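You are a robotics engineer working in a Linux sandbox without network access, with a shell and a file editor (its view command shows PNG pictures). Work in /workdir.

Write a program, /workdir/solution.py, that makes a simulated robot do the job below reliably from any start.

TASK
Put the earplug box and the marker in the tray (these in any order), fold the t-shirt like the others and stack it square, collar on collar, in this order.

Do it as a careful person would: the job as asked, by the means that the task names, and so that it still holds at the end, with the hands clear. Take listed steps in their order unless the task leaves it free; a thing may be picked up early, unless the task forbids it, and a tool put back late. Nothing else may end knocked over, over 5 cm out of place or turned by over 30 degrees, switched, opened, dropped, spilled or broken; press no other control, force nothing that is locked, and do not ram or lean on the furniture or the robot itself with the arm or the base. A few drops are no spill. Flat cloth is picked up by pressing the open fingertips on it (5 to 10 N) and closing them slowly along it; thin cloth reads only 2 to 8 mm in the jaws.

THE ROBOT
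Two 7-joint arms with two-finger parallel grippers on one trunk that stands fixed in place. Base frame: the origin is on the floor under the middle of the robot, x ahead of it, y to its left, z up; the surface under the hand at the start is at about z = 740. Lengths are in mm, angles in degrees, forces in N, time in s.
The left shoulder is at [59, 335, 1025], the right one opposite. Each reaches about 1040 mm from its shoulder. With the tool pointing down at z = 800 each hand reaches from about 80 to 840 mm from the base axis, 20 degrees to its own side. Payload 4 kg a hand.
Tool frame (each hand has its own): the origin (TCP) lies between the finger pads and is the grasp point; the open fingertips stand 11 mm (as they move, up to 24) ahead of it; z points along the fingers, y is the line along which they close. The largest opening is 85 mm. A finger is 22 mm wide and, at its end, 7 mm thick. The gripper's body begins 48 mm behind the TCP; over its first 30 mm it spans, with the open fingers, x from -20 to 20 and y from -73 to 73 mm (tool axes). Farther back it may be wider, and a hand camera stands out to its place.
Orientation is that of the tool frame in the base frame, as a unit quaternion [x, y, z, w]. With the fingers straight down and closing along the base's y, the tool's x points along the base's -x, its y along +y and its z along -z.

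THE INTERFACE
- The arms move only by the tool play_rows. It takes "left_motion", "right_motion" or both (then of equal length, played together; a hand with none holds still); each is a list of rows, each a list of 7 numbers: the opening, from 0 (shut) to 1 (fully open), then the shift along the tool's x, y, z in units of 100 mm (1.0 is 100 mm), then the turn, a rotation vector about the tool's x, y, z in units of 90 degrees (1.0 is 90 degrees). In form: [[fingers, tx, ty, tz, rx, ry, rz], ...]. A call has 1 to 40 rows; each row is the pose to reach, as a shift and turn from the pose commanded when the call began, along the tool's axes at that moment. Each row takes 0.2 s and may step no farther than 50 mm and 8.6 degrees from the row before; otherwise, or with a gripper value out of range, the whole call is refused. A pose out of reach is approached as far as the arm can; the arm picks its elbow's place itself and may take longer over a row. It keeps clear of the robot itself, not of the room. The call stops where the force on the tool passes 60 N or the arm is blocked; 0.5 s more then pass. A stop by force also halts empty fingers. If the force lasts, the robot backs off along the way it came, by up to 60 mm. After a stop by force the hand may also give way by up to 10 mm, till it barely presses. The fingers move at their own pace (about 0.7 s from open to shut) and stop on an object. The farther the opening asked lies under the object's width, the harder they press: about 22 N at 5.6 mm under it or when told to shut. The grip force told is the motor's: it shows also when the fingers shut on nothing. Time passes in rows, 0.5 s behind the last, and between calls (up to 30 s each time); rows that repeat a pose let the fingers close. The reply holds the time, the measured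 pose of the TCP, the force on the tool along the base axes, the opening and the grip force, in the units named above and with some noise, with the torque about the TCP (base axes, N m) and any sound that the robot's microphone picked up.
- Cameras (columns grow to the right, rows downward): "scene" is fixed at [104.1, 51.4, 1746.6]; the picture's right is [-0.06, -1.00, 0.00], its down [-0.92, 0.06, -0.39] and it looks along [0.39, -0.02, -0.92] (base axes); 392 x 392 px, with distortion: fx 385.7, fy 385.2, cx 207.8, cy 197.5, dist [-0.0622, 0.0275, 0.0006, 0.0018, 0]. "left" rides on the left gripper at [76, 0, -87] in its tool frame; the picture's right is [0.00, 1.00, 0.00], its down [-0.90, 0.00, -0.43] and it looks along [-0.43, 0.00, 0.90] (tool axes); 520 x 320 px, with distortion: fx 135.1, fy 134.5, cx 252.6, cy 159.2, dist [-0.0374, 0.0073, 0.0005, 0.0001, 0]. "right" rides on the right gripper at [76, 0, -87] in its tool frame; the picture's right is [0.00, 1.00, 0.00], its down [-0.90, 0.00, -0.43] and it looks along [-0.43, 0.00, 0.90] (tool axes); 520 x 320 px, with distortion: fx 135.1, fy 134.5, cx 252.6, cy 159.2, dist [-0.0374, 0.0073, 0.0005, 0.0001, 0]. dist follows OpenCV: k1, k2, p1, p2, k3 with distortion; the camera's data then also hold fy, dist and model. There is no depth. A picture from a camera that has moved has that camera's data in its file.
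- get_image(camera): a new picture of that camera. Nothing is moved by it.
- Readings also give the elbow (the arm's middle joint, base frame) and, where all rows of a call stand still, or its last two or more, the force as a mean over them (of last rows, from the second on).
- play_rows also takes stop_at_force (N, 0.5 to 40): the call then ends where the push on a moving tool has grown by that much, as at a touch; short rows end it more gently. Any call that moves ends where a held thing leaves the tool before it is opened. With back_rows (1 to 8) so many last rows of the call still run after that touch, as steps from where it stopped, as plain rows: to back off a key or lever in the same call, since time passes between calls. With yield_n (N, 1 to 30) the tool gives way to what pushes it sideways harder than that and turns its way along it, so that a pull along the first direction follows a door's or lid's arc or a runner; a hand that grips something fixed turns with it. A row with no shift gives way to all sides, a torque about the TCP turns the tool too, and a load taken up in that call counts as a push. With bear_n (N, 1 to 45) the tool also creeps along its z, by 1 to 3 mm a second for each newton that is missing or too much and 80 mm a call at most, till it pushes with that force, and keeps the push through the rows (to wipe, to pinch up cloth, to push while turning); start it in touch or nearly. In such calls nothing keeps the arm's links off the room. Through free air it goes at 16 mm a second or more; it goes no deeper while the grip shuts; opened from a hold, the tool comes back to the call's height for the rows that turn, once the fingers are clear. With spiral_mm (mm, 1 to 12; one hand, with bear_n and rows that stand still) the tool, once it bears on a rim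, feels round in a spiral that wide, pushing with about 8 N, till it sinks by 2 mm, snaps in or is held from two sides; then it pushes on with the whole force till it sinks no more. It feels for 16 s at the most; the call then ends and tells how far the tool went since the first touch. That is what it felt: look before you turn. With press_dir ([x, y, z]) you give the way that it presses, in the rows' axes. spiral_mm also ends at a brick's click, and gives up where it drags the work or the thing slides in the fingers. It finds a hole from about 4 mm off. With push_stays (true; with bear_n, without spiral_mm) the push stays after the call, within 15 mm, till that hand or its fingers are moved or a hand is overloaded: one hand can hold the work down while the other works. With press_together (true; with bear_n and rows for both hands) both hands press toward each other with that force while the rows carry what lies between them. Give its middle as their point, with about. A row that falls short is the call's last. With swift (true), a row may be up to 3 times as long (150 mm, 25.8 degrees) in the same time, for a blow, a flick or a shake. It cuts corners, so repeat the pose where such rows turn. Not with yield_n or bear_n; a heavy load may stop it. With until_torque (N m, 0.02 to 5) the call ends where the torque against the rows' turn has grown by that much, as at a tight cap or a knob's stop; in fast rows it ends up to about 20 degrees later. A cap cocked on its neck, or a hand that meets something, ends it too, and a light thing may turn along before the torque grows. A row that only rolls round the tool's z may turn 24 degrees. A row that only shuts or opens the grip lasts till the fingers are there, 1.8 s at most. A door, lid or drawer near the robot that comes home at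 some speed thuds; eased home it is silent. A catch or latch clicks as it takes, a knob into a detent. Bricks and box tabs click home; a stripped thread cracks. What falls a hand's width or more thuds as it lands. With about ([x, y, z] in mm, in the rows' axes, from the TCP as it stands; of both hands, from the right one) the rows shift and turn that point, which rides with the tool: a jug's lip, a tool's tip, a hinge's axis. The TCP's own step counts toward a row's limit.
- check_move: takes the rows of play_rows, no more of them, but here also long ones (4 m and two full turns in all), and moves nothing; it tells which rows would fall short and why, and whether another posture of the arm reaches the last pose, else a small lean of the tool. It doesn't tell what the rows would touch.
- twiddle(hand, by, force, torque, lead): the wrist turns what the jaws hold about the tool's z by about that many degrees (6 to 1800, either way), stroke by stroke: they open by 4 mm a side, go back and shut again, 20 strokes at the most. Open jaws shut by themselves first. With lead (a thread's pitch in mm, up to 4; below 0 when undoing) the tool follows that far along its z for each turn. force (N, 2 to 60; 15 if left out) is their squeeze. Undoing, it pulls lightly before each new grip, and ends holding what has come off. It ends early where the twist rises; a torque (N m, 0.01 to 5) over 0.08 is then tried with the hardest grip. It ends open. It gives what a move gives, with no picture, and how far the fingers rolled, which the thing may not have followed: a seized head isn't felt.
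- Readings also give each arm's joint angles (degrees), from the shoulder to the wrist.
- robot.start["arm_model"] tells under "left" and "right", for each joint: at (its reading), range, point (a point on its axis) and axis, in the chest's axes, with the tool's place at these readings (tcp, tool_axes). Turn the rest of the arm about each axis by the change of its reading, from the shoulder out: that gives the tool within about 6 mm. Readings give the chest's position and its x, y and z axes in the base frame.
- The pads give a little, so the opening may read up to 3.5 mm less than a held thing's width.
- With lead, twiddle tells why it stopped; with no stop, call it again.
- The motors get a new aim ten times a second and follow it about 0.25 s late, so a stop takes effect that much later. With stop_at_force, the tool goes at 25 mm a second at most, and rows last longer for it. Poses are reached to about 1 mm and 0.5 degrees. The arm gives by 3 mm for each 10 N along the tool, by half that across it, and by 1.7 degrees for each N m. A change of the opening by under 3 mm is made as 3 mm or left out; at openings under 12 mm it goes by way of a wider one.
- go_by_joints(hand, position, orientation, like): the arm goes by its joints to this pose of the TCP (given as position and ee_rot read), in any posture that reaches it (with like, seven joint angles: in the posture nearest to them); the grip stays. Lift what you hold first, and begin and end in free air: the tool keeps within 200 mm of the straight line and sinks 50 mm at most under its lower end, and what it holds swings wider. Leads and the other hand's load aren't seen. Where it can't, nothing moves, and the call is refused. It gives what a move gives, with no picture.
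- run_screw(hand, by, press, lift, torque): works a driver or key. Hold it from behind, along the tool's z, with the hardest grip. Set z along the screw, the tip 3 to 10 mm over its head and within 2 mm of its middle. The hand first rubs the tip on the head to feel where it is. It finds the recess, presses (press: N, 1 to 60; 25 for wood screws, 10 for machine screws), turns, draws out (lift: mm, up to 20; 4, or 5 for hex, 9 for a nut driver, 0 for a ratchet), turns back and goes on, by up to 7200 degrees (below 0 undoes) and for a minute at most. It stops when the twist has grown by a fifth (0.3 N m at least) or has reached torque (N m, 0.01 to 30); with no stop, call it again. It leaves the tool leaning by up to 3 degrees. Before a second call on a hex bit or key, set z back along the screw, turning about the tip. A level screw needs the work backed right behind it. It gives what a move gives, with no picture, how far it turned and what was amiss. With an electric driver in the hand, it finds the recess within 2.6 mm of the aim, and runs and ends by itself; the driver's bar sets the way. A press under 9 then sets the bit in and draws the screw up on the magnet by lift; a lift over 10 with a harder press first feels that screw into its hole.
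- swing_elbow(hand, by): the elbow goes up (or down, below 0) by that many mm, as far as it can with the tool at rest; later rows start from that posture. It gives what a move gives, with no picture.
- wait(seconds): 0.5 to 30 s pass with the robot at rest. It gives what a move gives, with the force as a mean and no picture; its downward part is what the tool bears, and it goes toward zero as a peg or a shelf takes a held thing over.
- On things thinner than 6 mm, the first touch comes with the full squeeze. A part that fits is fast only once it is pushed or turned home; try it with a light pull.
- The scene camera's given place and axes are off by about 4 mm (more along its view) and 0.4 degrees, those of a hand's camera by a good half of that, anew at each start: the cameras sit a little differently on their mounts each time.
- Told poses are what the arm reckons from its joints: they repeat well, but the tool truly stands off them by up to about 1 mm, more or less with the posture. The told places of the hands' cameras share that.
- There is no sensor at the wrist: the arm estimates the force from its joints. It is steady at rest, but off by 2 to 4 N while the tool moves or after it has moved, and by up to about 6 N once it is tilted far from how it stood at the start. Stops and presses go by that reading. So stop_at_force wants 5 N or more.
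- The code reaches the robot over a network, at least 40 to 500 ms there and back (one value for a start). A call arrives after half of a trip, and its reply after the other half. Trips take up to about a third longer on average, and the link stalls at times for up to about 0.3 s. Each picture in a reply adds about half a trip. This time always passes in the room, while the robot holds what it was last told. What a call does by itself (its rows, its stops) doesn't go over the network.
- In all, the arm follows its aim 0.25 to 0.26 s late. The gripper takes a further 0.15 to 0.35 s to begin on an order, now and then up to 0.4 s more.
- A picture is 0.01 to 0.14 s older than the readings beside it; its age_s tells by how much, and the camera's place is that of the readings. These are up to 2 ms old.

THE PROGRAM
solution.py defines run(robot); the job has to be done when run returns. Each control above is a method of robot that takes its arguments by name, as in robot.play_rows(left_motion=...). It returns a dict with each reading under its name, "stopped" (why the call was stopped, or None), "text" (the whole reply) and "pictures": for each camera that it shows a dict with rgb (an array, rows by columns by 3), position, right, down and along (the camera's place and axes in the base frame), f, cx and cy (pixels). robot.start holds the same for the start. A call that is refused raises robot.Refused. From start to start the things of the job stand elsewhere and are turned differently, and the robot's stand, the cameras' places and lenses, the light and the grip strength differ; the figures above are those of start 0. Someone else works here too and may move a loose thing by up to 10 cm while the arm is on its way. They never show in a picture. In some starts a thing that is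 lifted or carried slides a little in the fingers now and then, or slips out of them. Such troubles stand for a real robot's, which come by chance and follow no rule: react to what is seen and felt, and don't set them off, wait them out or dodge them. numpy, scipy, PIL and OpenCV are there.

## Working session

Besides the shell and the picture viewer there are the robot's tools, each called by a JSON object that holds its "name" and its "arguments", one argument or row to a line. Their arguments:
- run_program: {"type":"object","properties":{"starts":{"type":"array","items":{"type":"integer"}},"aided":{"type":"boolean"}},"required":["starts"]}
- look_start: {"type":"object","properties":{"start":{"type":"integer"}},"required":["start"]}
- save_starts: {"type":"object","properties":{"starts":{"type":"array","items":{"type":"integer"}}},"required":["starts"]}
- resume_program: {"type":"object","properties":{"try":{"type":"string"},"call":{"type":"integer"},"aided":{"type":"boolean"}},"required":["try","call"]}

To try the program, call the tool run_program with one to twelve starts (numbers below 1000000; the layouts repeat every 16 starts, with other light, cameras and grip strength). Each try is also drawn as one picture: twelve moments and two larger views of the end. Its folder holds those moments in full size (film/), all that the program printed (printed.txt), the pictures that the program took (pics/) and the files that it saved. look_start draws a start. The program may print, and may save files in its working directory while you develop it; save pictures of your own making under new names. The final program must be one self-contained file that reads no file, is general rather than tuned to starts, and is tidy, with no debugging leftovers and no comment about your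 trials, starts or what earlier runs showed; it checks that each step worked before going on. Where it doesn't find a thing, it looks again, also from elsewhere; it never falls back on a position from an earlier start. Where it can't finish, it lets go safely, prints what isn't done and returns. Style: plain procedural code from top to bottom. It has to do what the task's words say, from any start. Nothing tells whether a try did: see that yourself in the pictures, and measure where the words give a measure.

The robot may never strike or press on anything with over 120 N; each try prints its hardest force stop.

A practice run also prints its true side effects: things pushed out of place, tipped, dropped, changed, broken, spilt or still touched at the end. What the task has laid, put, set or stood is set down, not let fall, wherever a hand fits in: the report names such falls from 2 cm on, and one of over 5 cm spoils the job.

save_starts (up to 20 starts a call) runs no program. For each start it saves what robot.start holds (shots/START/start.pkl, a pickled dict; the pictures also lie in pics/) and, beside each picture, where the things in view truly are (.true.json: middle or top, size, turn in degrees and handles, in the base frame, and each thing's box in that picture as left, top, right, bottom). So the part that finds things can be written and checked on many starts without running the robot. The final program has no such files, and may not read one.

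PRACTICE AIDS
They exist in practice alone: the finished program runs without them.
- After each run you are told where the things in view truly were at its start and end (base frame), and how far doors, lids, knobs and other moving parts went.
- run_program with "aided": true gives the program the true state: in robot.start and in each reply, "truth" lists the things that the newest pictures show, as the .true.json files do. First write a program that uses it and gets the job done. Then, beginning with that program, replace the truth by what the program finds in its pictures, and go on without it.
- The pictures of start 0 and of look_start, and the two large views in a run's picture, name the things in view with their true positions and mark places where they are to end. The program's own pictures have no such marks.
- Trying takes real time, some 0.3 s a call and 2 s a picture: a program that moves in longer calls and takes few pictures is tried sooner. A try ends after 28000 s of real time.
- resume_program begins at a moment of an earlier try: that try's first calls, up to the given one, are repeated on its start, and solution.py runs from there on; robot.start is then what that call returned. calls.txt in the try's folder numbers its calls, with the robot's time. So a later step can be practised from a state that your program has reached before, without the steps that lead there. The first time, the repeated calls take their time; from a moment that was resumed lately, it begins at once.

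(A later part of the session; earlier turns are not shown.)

```bash
cd /workdir && sed -n 520,1045p fin/final.py
```

```text
    """Sets the held thing down along one side of the tray, in the room that the other leaves."""
    tray, across = handy(poses["tray"], grip), -20.0
    for other in GRIPS:
        if other != name and in_tray(other, poses):
            taken = local(tray, place(poses[other], MODELS[other].outline))[:, 1]
            across = (taken.min() - 50) / 2 if taken.mean() > 0 else (taken.max() + 50) / 2

    def facing_tray(pose):
        return state(place(pose, -48 * unit(grip.turn)), z, pose[2] + grip.turn)

    tray = hover("tray", tray, facing_tray, z + CARRY)
    for inward in (0, 8, -8):
        spot = state(place(tray, (grip.shift, across - inward * np.sign(across))), z + 5, tray[2] + grip.turn)
        move({"left": [changed(spot, z=z + CARRY)]}, step=25)
        if width("left") < 0.6 * grip.size:
            raise Trouble(f"the {name} slipped out of the hand")
        move({"left": [spot]}, stop_at_force=7)
        if now("left")[2] < z + 19:
            move({"left": [changed(now("left"), opening=width("left") + 9)]})
            move({"left": [changed(now("left"), z=850)]}, step=30)
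            return
        move({"left": [changed(now("left"), z=z + CARRY)]})
    raise Trouble(f"the {name} does not go down into the tray")


def put_in_tray(name, poses, pictures, attempt):
    grips = sorted(GRIPS[name], key=lambda grip: -min(room_for(name, grip, poses), 7))
    spot, grip = pick_up(name, poses, pictures, grips[attempt // 2 % len(grips)])
    try:
        set_in_tray(name, poses, grip, spot[2])
    except Trouble:
        if width("left") > 0.6 * grip.size:  # take it back to where it lay
            move({"left": [changed(now("left"), z=spot[2] + CARRY), changed(spot, rise=CARRY)]}, step=35)
        raise


def fill_tray():
    """Puts the things in the tray. Returns the tray's pose and the names of those that are still not in it."""
    attempts = dict.fromkeys(GRIPS, 0)
    while True:
        poses, pictures = find_things()
        missing = [name for name in GRIPS if not in_tray(name, poses)]
        left_to_try = [name for name in missing if poses[name] is not None and attempts[name] < 6]
        if not left_to_try:
            return poses["tray"], missing
        name = min(left_to_try, key=lambda name: attempts[name] // 2)
        try:
            put_in_tray(name, poses, pictures, attempts[name])
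        except Trouble as trouble:
            print(f"That went wrong: {trouble}.")
            let_go()
        attempts[name] += 1


# ---------------------------------------------------------------- handling cloth

# How far inside and outside the edge the fingers come down, the cloth's thickness, the hand's greatest lean,
# and the least that the jaws read with all layers in them.
Pinch = namedtuple("Pinch", "bite outside thick steepest least")
SLEEVE_PINCH, SIDE_PINCH = Pinch(34, 4, 3, 8, 1.8), Pinch(33, 4, 3, 0, 2.5)
HEM_PINCH, PACKET_PINCH = Pinch(34, 5, 5, 14, 3.5), Pinch(42, 10, 9, 20, 5.0)

# Where to pinch, in a garment's frame: the point on the edge, the heading into the cloth, the hand's head,
# and the edges that fix the point.
Hold = namedtuple("Hold", "pinch point inward head edges")


def look_down(views):
    """Pictures taken with the right hand from above each of these places."""
    pictures = []
    for xy in views:
        travel({"right": state(xy, 1040, 99, opening=85)})
        pictures.append(look("right"))
    return pictures


def survey(name, near, within, views=None):
    """The pose of a garment and the pictures of it, taken from above it or above the views."""
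    for aside in ((0, 0), (-40, 70), (60, -70)):
        pictures = look_down(np.add(views or [near], aside))
        pose = locate(pictures, name, near, within)
        if pose is not None:
            return pose, pictures
        within += 100
    raise Trouble(f"the {name} was not found")


def between_sides(pictures, pose, low, high, z):
    """The pose moved onto the middle line between the cloth's long edges from low to high, and half the width."""
    left = edge(pictures, pose, (high, HALF), (low, HALF), z, 40)[::-1]
    right = edge(pictures, pose, (low, -HALF), (high, -HALF), z, 40)
    a, b = (left + right) / 2
    turn = heading(b - a)
    return moved(pose, a - low * unit(turn), turn), (left - right)[:, 1].mean() / 2


def pinch_rows(hand, pose, hold, shift=(0, 0)):
    """States that shut the fingers on the cloth's edge: the inner finger stays on the cloth, while the outer one
    sweeps over the table toward it, the hand leaning more as they near each other."""
    bite, outside, thick, steepest, _ = hold.pinch
    point, inward, head = place(pose, hold.point + shift), unit(pose[2] + hold.inward), pose[2] + hold.head
    spot, along = point + bite * inward, wrap(heading(inward) + 90, from_shoulder(hand, point), 180)
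    while steepest > 0 and np.linalg.norm(to_wrist(hand, state(spot, TABLE, head, steepest * inward))) < 256:
        steepest -= 1
    extra = in_reach(hand, state(spot, TABLE + thick, head, steepest * inward), along, 712)[4:6] - steepest * inward
    z = TABLE + thick + 11 * np.sin(np.radians(np.linalg.norm(extra)))
    openings, rows = np.r_[1, 1, np.linspace(1, 0, 8)[1:], 0, 0] * (bite + outside), []
    for opening, ordered in zip(openings, np.r_[openings[0], openings[2:], 0]):  # the fingers follow a row late
        tilt = min(steepest, np.degrees(np.arcsin(min(1, thick / (opening + 7)))))
        s = state(spot, z, head, tilt * inward + extra, ordered)
        outward = rotation(s).apply([0, 1, 0])
        outward *= -np.sign(outward[:2] @ inward)
        drawn_back = max(0, opening - 13) ** 2 / 410  # the fingertips draw back as they open
        s[:3] += opening / 2 * outward + drawn_back * pointing(s)
        s[2] += max(0, opening * abs(outward[2]) + 7 * np.sin(np.radians(tilt)) - thick)
        rows.append(s)
    return rows


def shift_seen(hand, pose, hold):
    """How far the hold's edges lie from where they were expected, as the hand sees them from close by."""
    pictures, z = [look(hand)], TABLE + hold.pinch.thick
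    try:
        lines = [edge(pictures, pose, a, b, z) for a, b in hold.edges]
    except Trouble:
        if likeness(pictures, "red", place(pose, [[hold.point + 30 * unit(hold.inward)]]), z).min() < 0:
            raise
        return np.zeros(2)
    normals = np.array([unit(heading(b - a) - 90) for a, b in lines])
    return np.linalg.lstsq(normals, [n @ (a - hold.point) for n, (a, _) in zip(normals, lines)], rcond=None)[0]


def caught(hand, pinch, first_try):
    """Whether the jaws hold the cloth; at the folded shirt's loose end, with no layer left lying beside them."""
    if width(hand) < (pinch.least if first_try else 1.2):
        return False
    if hand == "right" and pinch == PACKET_PINCH:
        here = now(hand)
        beside = place(here[[0, 1, 3]], [[(12, -20), (17, -21), (22, -22)]])
        return likeness([look(hand)], "red", beside, TABLE + 5).mean() < 0.3
    return True


def take(pose, holds):
    """Pinches up the cloth at each hand's hold, trying again where that fails. Returns the hands' states."""
    held = {}
    for attempt in range(3):
        above = {hand: pinch_rows(hand, pose, hold)[0] for hand, hold in holds.items() if hand not in held}
        move({hand: [changed(s, -90 * pointing(s)[:2], -90 * pointing(s)[2])] for hand, s in above.items()})
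        plans = {hand: pinch_rows(hand, pose, holds[hand], shift_seen(hand, pose, holds[hand])) for hand in above}
        move({hand: [changed(rows[0], rise=up) for up in (28, 12, 2)] for hand, rows in plans.items()})
        move(plans, tolerance=np.inf, bear_n=7)
        for hand, rows in plans.items():
            if np.linalg.norm(now(hand)[:2] - rows[-1][:2]) > 10:  # a finger is held by the table's edge
                move({hand: [changed(now(hand), rise=5)]}, tolerance=np.inf)
            if caught(hand, holds[hand].pinch, attempt == 0):
                held[hand] = rows[-1]
        if len(held) == len(holds):
            return held
        move({hand: [changed(s, rise=1) for s in rows[-3:0:-2]] + [changed(rows[0], rise=30, opening=rows[0][6] + 6)]
              for hand, rows in plans.items() if hand not in held})
    raise Trouble("the fingers did not catch the cloth")


def carry(ways, step=35.0, **options):
    move(ways, step, **options)
    if any(width(hand) < 0.8 for hand in ways):
        raise Trouble("the cloth slipped out of the fingers")


def release(ends, way, stroke=40.0, opening=24.0, rise=0.0):
    """Opens the fingers and brushes the pinched edge out flat with them, that much higher, as they leave."""
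    ends = {hand: changed(s, opening=opening) for hand, s in ends.items()}
    move({hand: [s] for hand, s in ends.items()})
    path = ([(10, rise)] if rise else []) + [(stroke, rise), (stroke + 10, 40), (stroke + 10, 100)]
    move({hand: [changed(s, shift * way, up) for shift, up in path] for hand, s in ends.items()}, step=25)


def arc(start, end, height):
    """States along a pointed arch from start to end, which keeps a flap slack as it is folded over."""
    states = []
    for angle in np.linspace(0, np.pi, 19)[1:]:
        radius = (abs(np.cos(angle)) ** 1.5 + np.sin(angle) ** 1.5) ** (-1 / 1.5)
        part = (1 - radius * np.cos(angle)) / 2
        states.append(changed(start + part * (end - start), rise=height * radius * np.sin(angle)))
    return states


def back_off(trouble):
    """Lets go after trouble and takes both hands away from the cloth."""
    print(f"That went wrong: {trouble}.")
    let_go()
    move({"right": [state((620, -500), 980, 40, opening=85)]})
    park_left()


# ---------------------------------------------------------------- folding

STAGES = ["flat shirt", "shirt with one side folded", "shirt with both sides folded", "folded shirt"]
FOLDING_PLACE = (420, -35)  # both hands reach the whole shirt when its middle line passes here
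SHORT = 55.0  # how far short of the neck the hem is laid
HEM_SHIFT = 11.0  # and how far to the left, since the layers shift the other way when the shirt is turned over


def fold_line(along):
    return np.interp(along, (0, NECK), (WAIST, HALF))


def side_holds(side):
    """The holds at the sleeve's outer corner and at the side of the hem, for the left (1) or right (-1) side."""
    def mirrored(*points):
        return (np.array(points) * (1, side))[::side]

    cuff, top = CUFF_LOW - CUFF_TOP, SHOULDER_TIP - CUFF_TOP
    sleeve_edges = [mirrored(CUFF_TOP + 0.5 * top, CUFF_TOP + 0.05 * top),
                    mirrored(CUFF_TOP + 0.04 * cuff, CUFF_TOP + 0.5 * cuff)]
    return (Hold(SLEEVE_PINCH, CUFF_TOP * (1, side), -side * 101, -side * 11, sleeve_edges),
            Hold(SIDE_PINCH, np.array([20, side * HEM]), -side * 90, 0, [mirrored((90, HEM), (8, HEM))]))


def fold_left_side(tray):
    """Draws the shirt by its left side toward the folding place, and folds that side in. Returns its new pose."""
    pose, _ = survey("flat shirt", (350, -250), 300, [(660, -400), (610, -100)])
    if abs(pose[2]) > 35:
        raise Trouble("the t-shirt lies at too great an angle for the arms")
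    u, v = axes(pose)
    slack, forward = 17, 14  # the sleeve's slack is taken up first; the hem is drawn in from the table's edge
    wanted = local(pose, FOLDING_PLACE)[1] + slack
    room = local(pose, place(tray, MODELS["tray"].outline))[:, 1].min() - HEM + 25
    drag = max(min(wanted, room), wanted - 45, 20)
    sleeve, hem = side_holds(1)
    travel({"left": state(place(pose, (380, 400)), 900, 10, opening=40),
            "right": state(place(pose, (80, 120)), 900, 9, opening=40)})
    ways = {}
    for hand, s in take(pose, {"left": sleeve, "right": hem}).items():
        along, across = local(pose, s[:2])
        flap = across - fold_line(along)
        landing = place(pose, (along + forward, across - 2 * flap + drag))
        if hand == "left":
            end, height = in_reach(hand, state(landing + 6 * v, TABLE + 20, pose[2] - 20), span=705), 0.6 * flap
        else:
            end, height = state(landing + 4 * v, TABLE + 12, pose[2]), 0.8 * flap
        far = changed(s, (drag - 15) * v + forward * u, z=TABLE + 55, lean=0.6 * s[4:6])
        drawn = [changed(s + f * (far - s), z=np.interp(f, (0, 0.4), (s[2], far[2]))) for f in np.linspace(0.1, 1, 10)]
        over = arc(changed(far, 15 * v, z=s[2]), end, height)
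        ways[hand] = drawn + [changed(p, z=max(p[2], far[2])) for p in over[2:9]] + over[9:]
    carry(ways, 45, per_call=13)
    release({hand: way[-1] for hand, way in ways.items()}, -v)
    park_left()
    return moved(pose, (0, drag - slack))


def fold_right_side(near):
    """Folds the right side in, at the right distance from the left fold. Returns the shirt's pose."""
    views = [place(near, (340, -40)), place(near, (340, -230))]
    pose, pictures = survey("shirt with one side folded", near[:2], 150, views)
    v = axes(pose)[1]
    left_edge = edge(pictures, pose, (640, HALF), (30, WAIST), TABLE + 8, 40)[::-1]
    sleeve, hem = side_holds(-1)
    travel({"right": state((620, -620), 920, -20, (15, -10), 40),
            "left": state(place(pose, (90, 0)), 900, 0, opening=40)})
    leaning = changed(take(pose, {"left": hem})["left"], 4 * v, z=TABLE + 20, lean=-30 * v)  # clear of the right arm
    carry({"left": [changed(now("left"), z=TABLE + 16), leaning]})
    move({"right": [state(place(pose, sleeve.point), 900, pose[2], opening=40)]})
    ways = {}
    for hand, s in {"left": leaning, **take(pose, {"right": sleeve})}.items():
        along, across = local(pose, s[:2])
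        fold = np.clip(np.interp(along, *left_edge.T) - fold_line(along), -8, 8) - fold_line(along)
        flap = fold - across
        landing = place(pose, (along + 3, fold + flap))
        if hand == "right":
            end = in_reach(hand, state(landing - 6 * v, TABLE + 22, pose[2] + 20), span=705)
            ways[hand] = arc(s, end, 0.6 * flap)
        else:
            ways[hand] = arc(s, state(landing, TABLE + 16, pose[2], -30 * v), 0.83 * flap)
    carry(ways, 45, per_call=13)
    release({"right": ways["right"][-1]}, v)
    move({"right": [state((640, -430), 950, 20, opening=85)]})
    upright = changed(ways["left"][-1], z=TABLE + 12, lean=(0, 0))
    move({"left": [upright]})
    release({"left": upright}, v)
    park_left()
    return pose


def fold_in_half(near):
    """Lifts the hem, draws the shirt nearer by it and lays it down short of the neck. Returns its new pose."""
    pose, pictures = survey("shirt with both sides folded", near[:2], 150, [place(near, (340, -10))])
    pose, _ = between_sides(pictures, pose, 30, 640, TABLE + 8)
    u, v = axes(pose)
    left = edge(pictures, pose, (200, WAIST), (10, WAIST), TABLE + 8)[1, 1]
    right = edge(pictures, pose, (10, -WAIST), (200, -WAIST), TABLE + 8)[0, 1]
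    holds, outward = {}, {"left": v, "right": -v}
    for hand, across in (("left", left - 26), ("right", right + 26)):
        hem = (0, across + 18), (0, max(across - 50, right + 4))
        holds[hand] = Hold(HEM_PINCH, np.array([0, across]), 0, -90, [hem])
    travel({hand: state(place(pose, hold.point + (20, 0)), 880, pose[2] - 90, -8 * outward[hand], 40)
            for hand, hold in holds.items()})
    taut = {hand: changed(s, 10 * outward[hand], lean=-8 * outward[hand]) for hand, s in take(pose, holds).items()}
    carry({hand: [changed(s, -back * u, up) for back, up in ((20, 60), (60, 200), (100, 280))]
           for hand, s in taut.items()})

    pictures, drawn = [look("right")], moved(pose, (-229, 0))
    neck = edge(pictures, drawn, (NECK + 3, -45), (NECK + 3, 45), TABLE + 3, 70)[:, 0].mean() - 3
    drawn, _ = between_sides(pictures, drawn, neck - 240, neck - 30, TABLE + 8)
    u, middle, ways = axes(drawn)[0], (taut["left"][:2] + taut["right"][:2]) / 2, {}
    for hand, s in taut.items():
        landing = place(drawn, (neck - SHORT - HEM_PINCH.bite, (s[:2] - middle) @ v + HEM_SHIFT))
        end = state(landing, TABLE + 18, drawn[2] - 90, s[4:6] / 2)
        ways[hand] = [changed(end, -back * u, z=TABLE + up)
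                      for back, up in ((300, 280), (170, 210), (60, 100), (15, 45), (0, 18))]
    carry(ways)
    release({hand: way[-1] for hand, way in ways.items()}, u, stroke=50)
    park_left()
    return moved(drawn, (neck - 165, 0))


def fold_shirt(tray):
    """Makes the folds; after trouble it looks how many are made and goes on from there. Returns the shirt's pose."""
    made, pose = 0, None
    for _ in range(4):
        try:
            if made < 1:
                pose = fold_left_side(tray)
            if made < 2:
                pose = fold_right_side(pose)
            if made < 3:
                pose = fold_in_half(pose)
            return survey("folded shirt", pose[:2], 150)[0]
        except Trouble as trouble:
            back_off(trouble)
        pictures = look_down([(660, -300), (660, -40)])
        matches, poses = zip(*[fit(pictures, name, (450, -120), 350) for name in STAGES])
        made = int(np.argmax(matches))
        pose = poses[made]
    raise Trouble("the folds did not work out")


# ---------------------------------------------------------------- stacking

STACKING_X = (572, 605)  # both hands reach over the pile best when its middle is this far ahead
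AHEAD = 17.0  # how far ahead of its place the shirt is aimed, as its fold rolls out toward the robot
OVERHANG = 33.0  # how far beyond the pile the hanging shirt is carried before it is laid back over it
LAST = 106.0  # how far left of the pile's middle the fingers come down with the shirt's edge
COLLAR_TIP = 70.0  # how far left of the pile's middle the collar's left tip is to lie when the fingers open
BRUSH = 6.0  # how much higher they brush the edge out, so as not to drag the top layer along


def push_pile(pose, goal):
    """Slides the pile to the goal pose with the right hand's two open fingers against its side."""
    along, across = local(pose, goal[:2])
    side = -np.sign(across)  # 1 for a push on the left side, which leans in under the laid shirt's edge
    states = []
    for p in np.linspace(pose, goal, int(np.hypot(along, across) / 15) + 2):
        v = axes(p)[1]
        spot = place(p, (-145 * along / abs(across), side * 150 - 3))  # in line with the pile's middle
        s, tilt = state(spot, TABLE + 7, p[2] + side * 91 - 1, -20 * (side > 0) * v, 85), 0
        for _ in range(3):  # the lean that reach demands moves the fingers' point of touch
            tip = changed(s, (side * (11 / np.cos(tilt) - 7) - 35 * np.tan(tilt) * (side < 0)) * v)
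            tip = in_reach("right", tip, p[2] - 77 if side < 0 else None, 712)
            tilt = np.radians(np.linalg.norm(tip[4:6]))
        uneven = 46 * abs(rotation(tip).apply([0, 1, 0])[2])
        states.append(changed(tip, z=TABLE + 5 + 11 * np.sin(tilt) - 12 * np.cos(tilt) + uneven))
    start = changed(states[0], (32 if side > 0 else -14) * axes(pose)[1])
    travel({"right": changed(start, z=PILE_TOP + 60)})
    move({"right": [changed(start, z=PILE_TOP + 20)]}, step=20)
    if move({"right": [start]}, stop_at_force=10):
        move({"right": states}, step=16)
        back = changed(states[-1], side * 25 * axes(goal)[1])
        move({"right": [back, changed(back, z=880)]})
    else:
        move({"right": [changed(now("right"), z=880)]})


def slide_pile(name, pose, goal, offset=(0.0, 0.0), turn=0.0):
    """Slides the pile sideways in stages, looking after each, till it is at the goal. Returns its pose.
    The pile lies at that offset and turn from the named shape."""
    for _ in range(7):
        along, across = local(pose, goal[:2])
        if -20 < across < 14:
            return pose
        if across > 280:
            aim = moved(pose, (0, 110))
        else:
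            way = np.array([np.clip(along, -0.3 * abs(across), 0.3 * abs(across)), across])  # or the fingers slip
            aim = moved(pose, way * (1 - 90 / abs(across) if abs(across) > 160 else 1), goal[2] - pose[2])
        push_pile(pose, aim)
        pose = moved(survey(name, aim[:2], 150)[0], offset, turn)
    raise Trouble("the pile did not slide as it should")


def bring_pile(home, packet):
    """Slides the pile up beside the folded shirt. Returns its pose."""
    corners = local(home, place(packet, [(-185, -HALF), (155, -HALF)]))
    beside = moved(home, (0, corners[:, 1].min() - 41 - PILE_HALF))
    return slide_pile("pile", home, moved(beside, (max(np.clip(beside[0], *STACKING_X) - beside[0], -55), 0)))


def collar_lag(pile):
    """How far the collar of the shirt being laid still lies to the right of its place, as the right hand sees it."""
    grid = np.dstack(np.meshgrid(np.arange(140.0, 221), np.arange(10.0, 121)))
    cloth = grid[likeness([look("right")], "red", place(pile, grid), PILE_TOP + 8) > 0]
    if len(cloth) == 0:
        return 0.0
    ahead = cloth @ (1, -0.15)  # of two tips that are about level, the pile's own is the left one
    return COLLAR_TIP - cloth[ahead > ahead.max() - 3, 1].mean()


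def turn_onto_pile(near, pile):
    """Lifts the folded shirt by its right edge, lets it hang and lays it on the pile the other side up."""
    packet, pictures = survey("folded shirt", near[:2], 150)
    packet, half = between_sides(pictures, packet, -160, 130, TABLE + 12)
    fold = edge(pictures, packet, (-185, 120), (-185, -120), TABLE + 12, 40)[:, 0].mean()
    collar = edge(pictures, packet, (168, -45), (168, 45), TABLE + 3, 40)[:, 0].mean() + 17
    u, v = axes(packet)
    holds = {hand: Hold(PACKET_PINCH, np.array([at, -half]), 90, 0, [((at - 20, -half), (at + ahead, -half))])
             for hand, at, ahead in (("left", fold + 32, 70), ("right", collar - 95, 40))}
    travel({"left": state(place(packet, (holds["left"].point[0], 0)), 850, packet[2], opening=50),
            "right": state((660, -500), 920, packet[2], opening=50)})
    leaning = changed(take(packet, {"left": holds["left"]})["left"], 3 * v, z=TABLE + 20, lean=-15 * v)
    carry({"left": [changed(now("left"), z=TABLE + 20), leaning]})
    move({"right": [state(place(packet, holds["right"].point), 900, packet[2], opening=50)]})
    starts = {"left": leaning, **take(packet, {"right": holds["right"]})}

    # Each waypoint is a place across (from the start, then from the pile's middle), a height, and each hand's tilt.
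    length, first = 2 * half - PACKET_PINCH.bite, 5 - PILE_HALF - OVERHANG
    hanging = PILE_TOP + length
    lifting = [(15, TABLE + 60, 18, 0), (60, TABLE + 0.8 * length, 24, 10), (50, hanging + 45, 30, 15)]
    crossing = [(first, hanging + 45, 76, 25), (first, hanging, 76, 25)]
    laying = [(first + 55, hanging - 20, 76, 25), ((first + LAST) / 2, PILE_TOP + length / 2 + 15, 55, 15),
              (LAST - 35, PILE_TOP + 40, 30, 5), (LAST, PILE_TOP + 12, 30, 5)]
    for waypoints in (lifting, crossing, laying):
        ways = {hand: [] for hand in HANDS}
        for across, z, *tilts in waypoints:
            for hand, tilt, apart in zip(HANDS, tilts, (-3, 3)):
                if waypoints is lifting:
                    xy, head = starts[hand][:2] + apart * u + across * v, packet[2]
                else:
                    along = holds[hand].point[0] + apart - (fold + collar) / 2 + AHEAD
                    xy, head = place(pile, (along, across - apart)), pile[2]
                toward = pile[2] - 80 if hand == "left" else from_shoulder(hand, xy)
                ways[hand].append(state(xy, z, head, tilt * unit(toward)))
        if waypoints is laying:  # the shirt then rests on the pile, so it is laid out even if it slips
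            move(ways, 30)
        else:
            carry(ways, 30)

    v, pull = axes(pile)[1], np.clip(collar_lag(pile), 0, 32)
    ends = {hand: changed(ways[hand][-1], share * pull * v) for hand, share in zip(HANDS, (0.5, 1.0))}
    move({hand: [changed(s, rise=4), s] for hand, s in ends.items()}, 12)
    release({"right": ends["right"]}, v, stroke=70, opening=32, rise=BRUSH)
    move({"right": [state((680, -620), 950, 0, opening=85)]})
    upright = changed(ends["left"], lean=(0, 0))
    move({"left": [upright]})
    release({"left": upright}, v, stroke=70, opening=32, rise=BRUSH)
    park_left()


def stack_shirt(packet, pile):
    for _ in range(3):
        try:
            return turn_onto_pile(packet, pile)
        except Trouble as trouble:
            back_off(trouble)
    raise Trouble("the t-shirt could not be laid on the pile")


def lettering(pictures, pose, z):
    """The middle of the lettering on a folded shirt's front, in the pose's frame, or None if none shows."""
    grid = np.dstack(np.meshgrid(np.arange(-130.0, 101, 2), np.arange(-100.0, 101, 2)))
    pale = likeness(pictures, "red", place(pose, grid), z) < 0
    return grid[pale].mean(axis=0) if pale.mean() > 0.02 else None


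def lies_square(pictures, pile, mark):
    """Whether the laid shirt keeps to the pile's edges and shows its lettering where the one under it has it."""
    sides = np.array([((140, PILE_HALF), (-160, PILE_HALF)), ((-186, 120), (-186, -120)),
                      ((-160, -PILE_HALF), (140, -PILE_HALF)), ((164, -40), (164, 40))])
    try:
        off = max(abs(edge(pictures, pile, *side, PILE_TOP + 12) - side).max() for side in sides)
    except Trouble:
        return False
    own = lettering(pictures, pile, PILE_TOP + 30)
    return off < 25 and (mark is None or (own is not None and abs(own - mark).max() < 25))


# ---------------------------------------------------------------- the job

def do_job(undone):
    """Does the steps in their order, keeping the list of what isn't done up to date."""
    get_ready()
    tray, missing = fill_tray()
    undone[:1] = [f"the {name} is not in the tray" for name in missing]
    if missing:
        return

    park_left()
    packet = fold_shirt(tray)
    undone.remove("the t-shirt is not folded")

    home, pictures = survey("pile", (650, -700), 250, [(600, -640)])
    mark = lettering(pictures, home, PILE_TOP)
    undone.append("the pile is not back in its place")
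    pile = bring_pile(home, packet)
    stack_shirt(packet, pile)
    stack, pictures = survey("pile with the shirt", pile[:2], 150)
    if lies_square(pictures, pile, mark):
        undone.remove("the t-shirt is not square on the pile")

    slide_pile("pile with the shirt", pile, moved(home, (0, -6)), local(stack, pile[:2]), pile[2] - stack[2])
    undone.remove("the pile is not back in its place")


def run(robot):
    S.update(robot=robot, last=robot.start, opening={hand: robot.start[hand + "_gripper_width"] for hand in HANDS})
    undone = ["the earplug box and the marker are not in the tray", "the t-shirt is not folded",
              "the t-shirt is not square on the pile"]
    try:
        do_job(undone)
    except Trouble as trouble:
        print(f"Stopped: {trouble}.")
        try:
            let_go()
        except Trouble as further:
            print(f"While letting go: {further}.")
    print("Not done: " + "; ".join(undone) + "." if undone else "Done.")
```

```bash
cd /workdir && grep -h pull runs/036_*/log.txt; for d in runs/036_*; do echo $d $(grep -h "packet" $d/log.txt | tail -2); done; cat dev/xview.py; cat dev/endview.py; cat dev/flipview.py
```

```text
   pull 18.72222222222222
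   pull 13.5
   pull 23.785714285714285
   pull 10.125
   pull 17.0
   pull 0.0
   pull 1.0714285714285694
   pull 19.89473684210526
   pull 7.642857142857146
   pull 30.89887640449438
   pull 23.0
   pull 9.100000000000001
runs/036_start511 NOTE packet 428 309 NOTE packet -160 306
runs/036_start512 NOTE packet 424 308 NOTE packet -160 308
runs/036_start513 NOTE packet 425 311 NOTE packet -160 311
runs/036_start514 NOTE packet 446 305 NOTE packet -160 314
runs/036_start515 NOTE packet 428 312 NOTE packet -160 311
runs/036_start516 NOTE packet 434 304 NOTE packet -160 306
runs/036_start517 NOTE packet 433 306 NOTE packet -160 310
runs/036_start518 NOTE packet 433 308 NOTE packet -160 309
runs/036_start519 NOTE packet 429 313 NOTE packet -160 312
runs/036_start520 NOTE packet 425 309 NOTE packet -160 315
runs/036_start521 NOTE packet 430 320 NOTE packet -160 324
runs/036_start522 NOTE packet 437 316 NOTE packet -160 311
"""xview.py RUN...: last look in the frame of the pile's true pose, contrast raised"""
import sys,glob,os; sys.path.insert(0,'/workdir/dev')
from vis import *
ims=[]; s=1.1; z=795.
for run in sys.argv[1:]:
  for d in sorted(glob.glob(f'/workdir/runs/{run}_*')):
    fs=sorted(glob.glob(d+'/p[0-9]*_survey*.png')) or sorted(glob.glob(d+'/p[0-9]*_ask_right.png'))[-1:]
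    f=fs[-1] if len(fs)<6 else fs[-3]
    p=load(f); T=p['truth']; t=T['folded red t-shirt']; pose=[*t['centre'][:2],t['yaw']+90]; sh=T['red t-shirt']
    U,V=np.meshgrid(np.arange(210,-225,-s),np.arange(190,-190,-s),indexing='ij'); a=np.radians(pose[2])
    R=np.array([[np.cos(a),np.sin(a)],[-np.sin(a),np.cos(a)]]); L=lambda q:np.round((np.array(q)[...,:2]-pose[:2])@R.T).astype(int).tolist()
    print(d[-13:],'corners',L(sh['corners']),'neck',L(sh['neck']),'top',sh['top_z'],'open',sh['lies_open'])
    X=pose[0]+U*np.cos(a)-V*np.sin(a); Y=pose[1]+U*np.sin(a)+V*np.cos(a)
    u,v=project(p,np.stack([X,Y,np.full_like(X,z)],-1))
    im=cv2.remap(p['rgb'][:,:,::-1].copy(),u.astype('f4'),v.astype('f4'),cv2.INTER_CUBIC).astype(np.float32)
    im=np.clip(im*min(2.2,200/np.percentile(im[:,:,2],70)),0,255).astype(np.uint8)
    for uu in (-186,186): im[int((210-uu)/s),::5]=(0,255,255)
    for vv in (-143,0,143): im[::5 if vv else 12,int((190-vv)/s)]=(0,255,255)
    cv2.putText(im,os.path.basename(d),(3,im.shape[0]-5),0,.5,(255,255,255)); ims.append(im)
while len(ims)%4: ims.append(ims[0]*0)
cv2.imwrite('/tmp/s.png',np.vstack([np.hstack(ims[r:r+4]) for r in range(0,len(ims),4)]))
"""endview.py RUN 'start:x,y,yaw ...' [nth]: last picture from above, in the frame of the pile's true end pose"""
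import sys,glob; sys.path.insert(0,'/workdir/dev')
from vis import *
ims=[]; s=1.1; z=792.
for item in sys.argv[2].split():
    i,pose=item.split(':'); pose=[float(a) for a in pose.split(',')]
    f=sorted(glob.glob(f'/workdir/runs/{sys.argv[1]}_start{i}/pics/*_right.png'))[-1]; p=load(f)
    U,V=np.meshgrid(np.arange(210,-225,-s),np.arange(190,-190,-s),indexing='ij'); a=np.radians(pose[2]+90)
    X=pose[0]+U*np.cos(a)-V*np.sin(a); Y=pose[1]+U*np.sin(a)+V*np.cos(a)
    u,v=project(p,np.stack([X,Y,np.full_like(X,z)],-1))
    im=cv2.remap(p['rgb'][:,:,::-1].copy(),u.astype('f4'),v.astype('f4'),cv2.INTER_CUBIC).astype(np.float32)
    b,g,r=cv2.split(cv2.GaussianBlur(im,(0,0),1)); red=(np.minimum(.72*r-g,1.22*g+6-b)>0).astype('u1')
    n,lab,st,_=cv2.connectedComponentsWithStats(red); m=lab==1+st[1:,4].argmax()
    print(i,'near %d far %d left %d right %d'%(U[m].min(),U[m].max(),V[m].max(),V[m].min()),'size %d x %d'%(np.ptp(V[m]),np.ptp(U[m])),'left/right at u=-150,0,120:',[(int(V[m&(abs(U-k)<2)].max()),int(V[m&(abs(U-k)<2)].min())) for k in (-150,0,120)])
    im=np.clip(im*min(2.2,210/np.percentile(im[:,:,2],70)),0,255).astype(np.uint8)
    for uu in (-186,186): im[int((210-uu)/s),::5]=(0,255,255)
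    for vv in (-143,0,143): im[::5 if vv else 12,int((190-vv)/s)]=(0,255,255)
    cv2.putText(im,i,(3,im.shape[0]-5),0,.5,(255,255,255)); ims.append(im)
while len(ims)%4: ims.append(ims[0]*0)
cv2.imwrite('/tmp/s.png',np.vstack([np.hstack(ims[r:r+4]) for r in range(0,len(ims),4)]))
"""flipview.py RUN: picture after the flip, in the frame of the pile as seen before the flip (pure runs)"""
import sys,glob,re,importlib.util; sys.path.insert(0,'/workdir/dev')
from vis import *
spec=importlib.util.spec_from_file_location('sol','/workdir/fin/final.py'); sol=importlib.util.module_from_spec(spec); spec.loader.exec_module(sol)
ims=[]; s=1.1; z=792.
for d in sorted(glob.glob(f'/workdir/runs/{sys.argv[1]}_start*')):
    i=d.split("start")[1]; fs=sorted(glob.glob(d+'/pics/*_right.png'))
    if "Done" not in open(d+"/printed.txt").read(): continue
    P=lambda k:dict(load(fs[k]),opening=85)
    def under(p): return p['position'][:2]-76*sol.unit(99)
    b=P(-8); pile=sol.locate([b],'pile',under(b),150)
    b=P(-7); pk=sol.locate([b],'folded shirt',under(b),150)
    pk,half=sol.between_sides([b],pk,-160,130,752)
    h=P(-11); home=sol.locate([h],'pile',np.array([650,-700.]),250)
    p=P(-3); pose=pile
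    U,V=np.meshgrid(np.arange(210,-225,-s),np.arange(190,-190,-s),indexing='ij'); a=np.radians(pose[2])
    X=pose[0]+U*np.cos(a)-V*np.sin(a); Y=pose[1]+U*np.sin(a)+V*np.cos(a)
    u,v=project(p,np.stack([X,Y,np.full_like(X,z)],-1))
    im=cv2.remap(p['rgb'][:,:,::-1].copy(),u.astype('f4'),v.astype('f4'),cv2.INTER_CUBIC).astype(np.float32)
    b,g,r=cv2.split(cv2.GaussianBlur(im,(0,0),1)); red=(np.minimum(.72*r-g,1.22*g+6-b)>0).astype('u1')
    n,lab,st,_=cv2.connectedComponentsWithStats(red); m=lab==1+st[1:,4].argmax()
    print(i,'home',np.round(home),'pile',pile.round(),'packet',pk.round(),'w %d'%(2*half),'| near %d far %d left %d right %d'%(U[m].min(),U[m].max(),V[m].max(),V[m].min()),[(int(V[m&(abs(U-k)<2)].max()),int(V[m&(abs(U-k)<2)].min())) for k in (-150,0,120)],'mark',np.round(sol.lettering([p],pile,809)),np.round(sol.lettering([h],home,779)))
    im=np.clip(im*min(2.2,210/np.percentile(im[:,:,2],70)),0,255).astype(np.uint8)
    for uu in (-186,186): im[int((210-uu)/s),::5]=(0,255,255)
    for vv in (-143,0,143): im[::5 if vv else 12,int((190-vv)/s)]=(0,255,255)
    cv2.putText(im,i,(3,im.shape[0]-5),0,.5,(255,255,255)); ims.append(im)
while len(ims)%4: ims.append(ims[0]*0)
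cv2.imwrite('/tmp/s2.png',np.vstack([np.hstack(ims[r:r+4]) for r in range(0,len(ims),4)]))
```

```bash
cd /workdir && python3 dev/xview.py 036; ls runs/036_start511 | head -80; cat dev/corn.py; cat dev/frame.py
```

```text
/036_start511 corners [[-167, 137], [-175, -117], [171, -124], [151, 154]] neck [177, -1] top 823.0 open 0.29
/036_start512 corners [[-165, 133], [-182, -141], [160, -141], [148, 138]] neck [170, -16] top 824.0 open 0.29
/036_start513 corners [[-172, 153], [-179, -144], [140, -145], [154, 147]] neck [167, 4] top 822.0 open 0.32
/036_start514 corners [[-161, 148], [-173, -122], [152, -145], [156, 143]] neck [175, 10] top 817.0 open 0.3
/036_start515 corners [[-166, 138], [-175, -138], [162, -142], [151, 149]] neck [179, -6] top 819.0 open 0.31
/036_start516 corners [[-169, 152], [-186, -149], [148, -149], [149, 145]] neck [169, 0] top 816.0 open 0.31
/036_start517 corners [[-175, 154], [-188, -114], [145, -136], [140, 155]] neck [163, 9] top 819.0 open 0.29
/036_start518 corners [[-158, 130], [-177, -120], [161, -143], [160, 140]] neck [179, -6] top 820.0 open 0.29
/036_start519 corners [[-171, 126], [-184, -134], [143, -145], [139, 145]] neck [160, -22] top 824.0 open 0.28
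/036_start520 corners [[-165, 160], [-171, -131], [149, -137], [143, 161]] neck [168, 10] top 817.0 open 0.3
/036_start521 corners [[-167, 127], [-181, -142], [159, -148], [148, 145]] neck [176, -11] top 823.0 open 0.3
/036_start522 corners [[-168, 142], [-188, -137], [153, -146], [150, 141]] neck [172, -10] top 824.0 open 0.3
calls.txt
film
film.png
log.txt
p003_find_things_left.json
p003_find_things_left.png
p006_hover_left.json
p006_hover_left.png
p012_hover_left.json
p012_hover_left.png
p018_find_things_left.json
p018_find_things_left.png
p021_hover_left.json
p021_hover_left.png
p027_hover_left.json
p027_hover_left.png
p033_find_things_left.json
p033_find_things_left.png
p036_survey_right.json
p036_survey_right.png
p038_survey_right.json
p038_survey_right.png
p041_shift_seen_left.json
p041_shift_seen_left.png
p042_shift_seen_right.json
p042_shift_seen_right.png
p054_fold_shirt_right.json
p054_fold_shirt_right.png
p056_fold_shirt_right.json
p056_fold_shirt_right.png
p058_survey_right.json
p058_survey_right.png
p060_survey_right.json
p060_survey_right.png
p063_shift_seen_left.json
p063_shift_seen_left.png
p069_shift_seen_right.json
p069_shift_seen_right.png
p082_survey_right.json
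p082_survey_right.png
p085_shift_seen_left.json
p085_shift_seen_left.png
p086_shift_seen_right.json
p086_shift_seen_right.png
p090_fold_in_half_right.json
p090_fold_in_half_right.png
p096_survey_right.json
p096_survey_right.png
p098_survey_right.json
p098_survey_right.png
p105_survey_right.json
p105_survey_right.png
p112_survey_right.json
p112_survey_right.png
p119_survey_right.json
p119_survey_right.png
p121_survey_right.json
p121_survey_right.png
p124_shift_seen_left.json
p124_shift_seen_left.png
p130_shift_seen_right.json
p130_shift_seen_right.png
p133_caught_right.json
p133_caught_right.png
p139_collar_lag_right.json
p139_collar_lag_right.png
p149_survey_right.json
p149_survey_right.png
p156_survey_right.json
p156_survey_right.png
p163_survey_right.json
p163_survey_right.png
pics
printed.txt
solution.py
import sys,glob,json,re,numpy as np
run=sys.argv[1]; nth=[int(a) for a in sys.argv[2].split(',')]
for d in sorted(glob.glob(f'/workdir/runs/{run}_*')):
    fs=sorted(glob.glob(d+'/p[0-9]*_survey*.json'))
    for n in nth:
        try: T=json.load(open(fs[n]))['truth']
        except IndexError: continue
        p=T.get('folded red t-shirt'); s=T['red t-shirt']
        a=np.radians(p['yaw']+90); R=np.array([[np.cos(a),np.sin(a)],[-np.sin(a),np.cos(a)]])
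        L=lambda q:np.round((np.array(q)[...,:2]-p['centre'][:2])@R.T).astype(int).tolist()
        print(d[-3:],n,'c',L(s['centre']),'corners',L(s['corners']),'neck',L(s['neck']),'top',s['top_z'],'own',L(s['own_corners']))
print(p)
"""frame.py RUN cols pattern nth z mmpp [starts]: top-down view in the frame of the pile's true pose (or of the packet)"""
import sys,glob,os,re; sys.path.insert(0,'/workdir/dev')
from vis import *
run,cols,pat,nth,z,s=sys.argv[1],int(sys.argv[2]),sys.argv[3],[int(a) for a in sys.argv[4].split(',')],float(sys.argv[5]),float(sys.argv[6])
dirs=sorted(glob.glob(f'/workdir/runs/{run}_*'),key=lambda d:int(re.findall(r'\d+',d)[-1]))
if len(sys.argv)>7: dirs=[d for k in sys.argv[7].split(',') for d in dirs if d.endswith('start'+k)]
ims=[]
for d in dirs:
  log=open(d+'/log.txt').read()
  for pt in pat.split(','):
    for n in nth:
        fs=sorted(glob.glob(f'{d}/p[0-9]*_{pt}*.png'))
        try: f=fs[n]
        except IndexError: continue
        p=load(f); T=json.load(open(f[:-4]+'.json'))['truth']
        after=log[log.index(os.path.basename(f)[:-4]):].split('\n')[1]
        g=re.search(r'locate (.*) \[(.*?)\] ',after)
        if g and ('pile' not in g[1] or 'folded red t-shirt' not in T): pose=[float(a) for a in g[2].split(',')]
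        elif 'folded red t-shirt' in T: t=T['folded red t-shirt']; pose=[*t['centre'][:2],t['yaw']+90]
        else:
            q=re.findall(r'NOTE (?:pushed \[.*?\]|home) \[(.*?)\]',log[:log.index(os.path.basename(f)[:-4])])
            if not q: continue
            pose=[float(a) for a in q[-1].split()]
        U,V=np.meshgrid(np.arange(210,-215,-s),np.arange(185,-185,-s),indexing='ij'); a=np.radians(pose[2])
        X=pose[0]+U*np.cos(a)-V*np.sin(a); Y=pose[1]+U*np.sin(a)+V*np.cos(a)
        u,v=project(p,np.stack([X,Y,np.full_like(X,z)],-1))
        im=cv2.remap(p['rgb'][:,:,::-1].copy(),u.astype('f4'),v.astype('f4'),cv2.INTER_CUBIC).astype(np.float32)
        im=np.clip(im*min(2.2,210/np.percentile(im[:,:,2],70)),0,255).astype(np.uint8)
        for uu in (-186,186): im[int((210-uu)/s),::5]=(0,255,255)
        for vv in (-143,0,143): im[::5 if vv else 12,int((185-vv)/s)]=(0,255,255)
        cv2.putText(im,d.split('_')[-1][5:]+' '+os.path.basename(f)[:-10]+' top %s'%T.get('red t-shirt',{}).get('top_z',''),(3,im.shape[0]-5),0,.4,(255,255,255)); ims.append(im)
while len(ims)%cols: ims.append(ims[0]*0)
cv2.imwrite('/tmp/s.png',np.vstack([np.hstack(ims[r:r+cols]) for r in range(0,len(ims),cols)]))
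```

View /tmp/s.png

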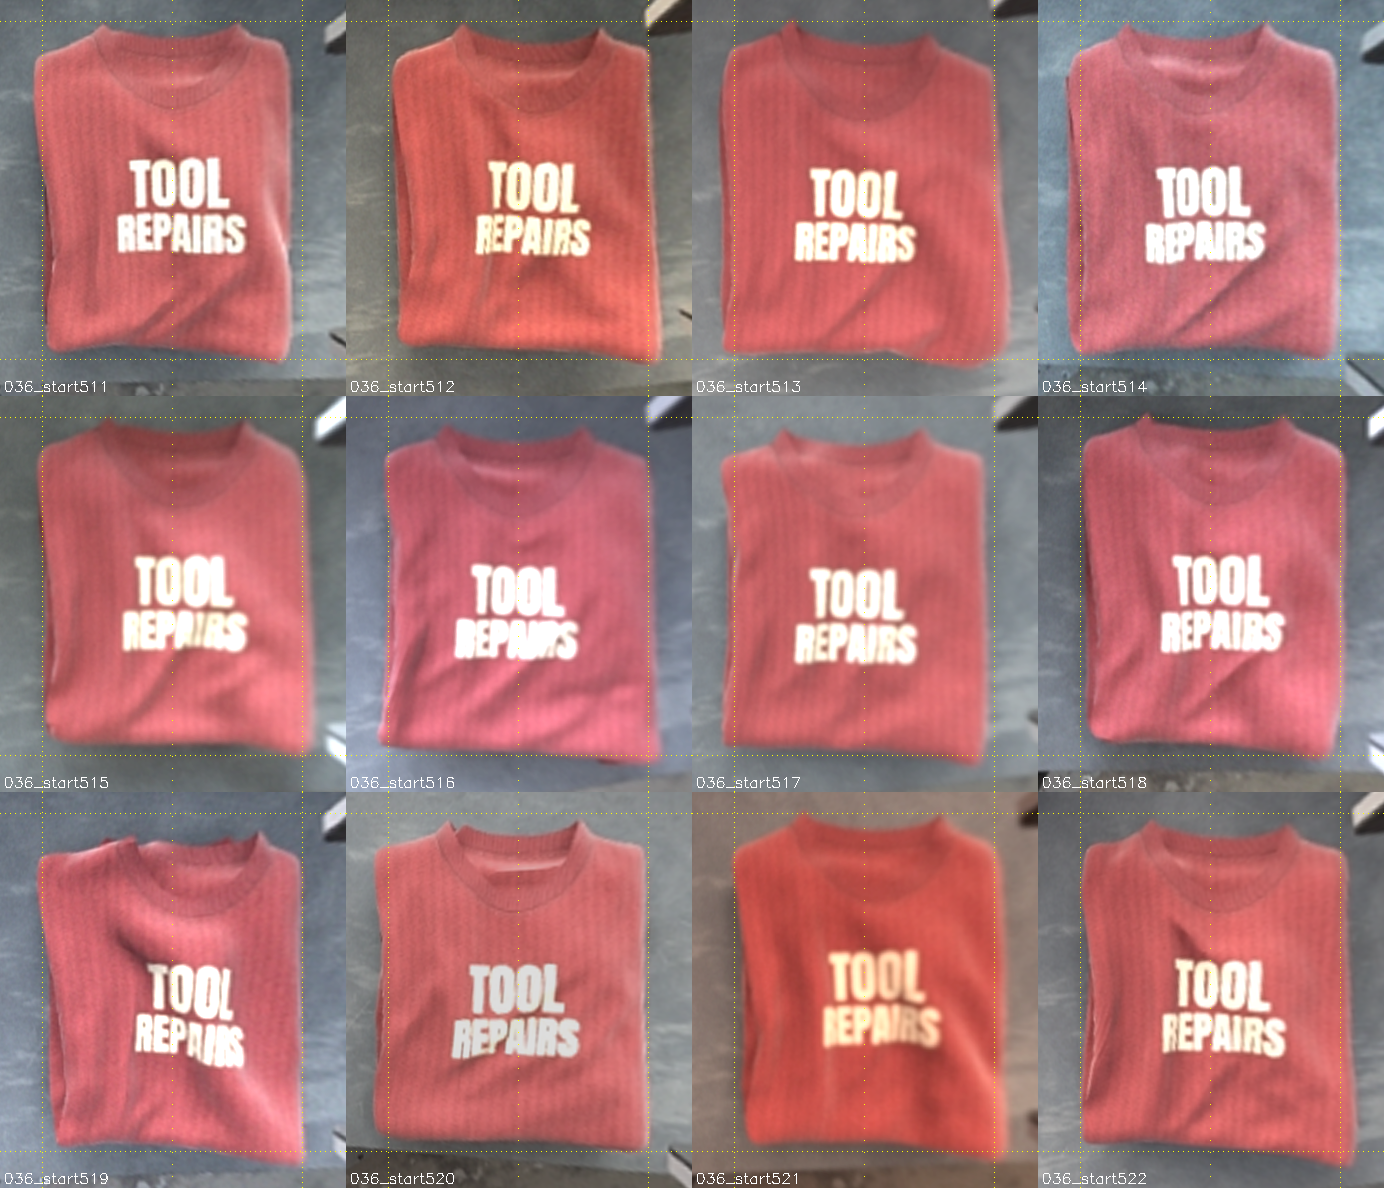

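```bash
cd /workdir && python3 dev/corn.py 036 -1 | cut -c1-150; python3 dev/endview.py 036 "511:622,-749,-86 514:631,-678,-78 517:613,-731,-90 520:618,-726,-76 512:697,-727,-87 515:676,-726,-83 518:613,-659,-80 521:613,-704,-83 513:706,-732,-89 516:645,-712,-90 519:618,-716,-83 522:622,-704,-88" 2>&1 | tail -14; ls runs/036_start511/pics | tail -3
```

```text
511 -1 c [-12, -1] corners [[-167, 131], [-174, -123], [173, -125], [151, 152]] neck [178, -1] top 823.0 own [[130, 58], [110, -21], [-19, -57], [69, 
512 -1 c [-13, -20] corners [[-164, 123], [-180, -151], [161, -151], [150, 126]] neck [172, -27] top 824.0 own [[138, 30], [112, -42], [48, -61], [63,
513 -1 c [-23, -4] corners [[-172, 150], [-179, -147], [140, -146], [154, 145]] neck [167, 2] top 822.0 own [[119, 53], [79, -50], [46, -95], [47, -48
514 -1 c [-10, -7] corners [[-161, 140], [-174, -129], [159, -144], [156, 136]] neck [177, 3] top 817.0 own [[134, 44], [137, -62], [69, -73], [54, -6
515 -1 c [-11, -14] corners [[-168, 131], [-166, -153], [163, -146], [150, 144]] neck [180, -11] top 818.0 own [[125, 60], [115, -46], [32, -115], [56
516 -1 c [-22, -13] corners [[-171, 145], [-187, -155], [148, -153], [148, 140]] neck [169, -4] top 815.0 own [[129, 34], [90, -53], [-21, -122], [44,
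517 -1 c [-24, -6] corners [[-179, 142], [-190, -125], [144, -145], [136, 146]] neck [160, 0] top 819.0 own [[129, 50], [111, -40], [25, -96], [44, -5
518 -1 c [-11, -17] corners [[-160, 122], [-179, -129], [158, -153], [158, 130]] neck [178, -16] top 820.0 own [[134, 33], [107, -41], [57, -82], [58,
519 -1 c [-22, -14] corners [[-173, 116], [-186, -143], [141, -155], [137, 133]] neck [158, -33] top 823.0 own [[123, 39], [102, -15], [50, -52], [58,
520 -1 c [-14, 7] corners [[-163, 161], [-172, -130], [150, -139], [144, 158]] neck [170, 7] top 816.0 own [[133, 53], [120, -29], [40, -80], [51, -31
521 -1 c [-16, -16] corners [[-166, 126], [-182, -145], [157, -152], [148, 140]] neck [175, -15] top 822.0 own [[126, 42], [89, -42], [61, -92], [53, 
522 -1 c [-19, -16] corners [[-170, 136], [-189, -144], [152, -154], [149, 132]] neck [171, -19] top 824.0 own [[129, 38], [105, -50], [0, -104], [45,
{'name': 'folded red t-shirt', 'centre': [622.0, -704.0, 769.0], 'size': [286.0, 372.0, 20.0], 'yaw': -88.0, 'tilt': 0, 'foot_top_z': [760.0, 779.0]}
511 near -185 far 186 left 149 right -134 size 283 x 372 left/right at u=-150,0,120: [(133, -134), (137, -132), (149, -130)]
514 near -181 far 183 left 152 right -144 size 296 x 365 left/right at u=-150,0,120: [(148, -141), (149, -142), (152, -138)]
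517 near -198 far 169 left 148 right -145 size 293 x 367 left/right at u=-150,0,120: [(144, -144), (140, -142), (147, -137)]
520 near -185 far 179 left 161 right -139 size 301 x 365 left/right at u=-150,0,120: [(160, -139), (149, -136), (157, -136)]
512 near -187 far 184 left 133 right -169 size 303 x 371 left/right at u=-150,0,120: [(129, -167), (130, -157), (132, -153)]
515 near -181 far 183 left 143 right -159 size 303 x 365 left/right at u=-150,0,120: [(133, -158), (136, -154), (143, -144)]
518 near -192 far 189 left 135 right -155 size 290 x 381 left/right at u=-150,0,120: [(130, -145), (132, -150), (135, -155)]
521 near -199 far 190 left 142 right -163 size 305 x 389 left/right at u=-150,0,120: [(132, -160), (133, -160), (142, -155)]
513 near -193 far 188 left 160 right -161 size 322 x 381 left/right at u=-150,0,120: [(135, -160), (154, -150), (154, -143)]
516 near -194 far 177 left 147 right -161 size 309 x 371 left/right at u=-150,0,120: [(143, -156), (137, -150), (142, -146)]
519 near -202 far 162 left 138 right -154 size 292 x 365 left/right at u=-150,0,120: [(130, -149), (132, -148), (138, -148)]
522 near -203 far 179 left 136 right -168 size 304 x 382 left/right at u=-150,0,120: [(135, -167), (131, -159), (132, -156)]
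190_right.png
198_right.json
198_right.png
```

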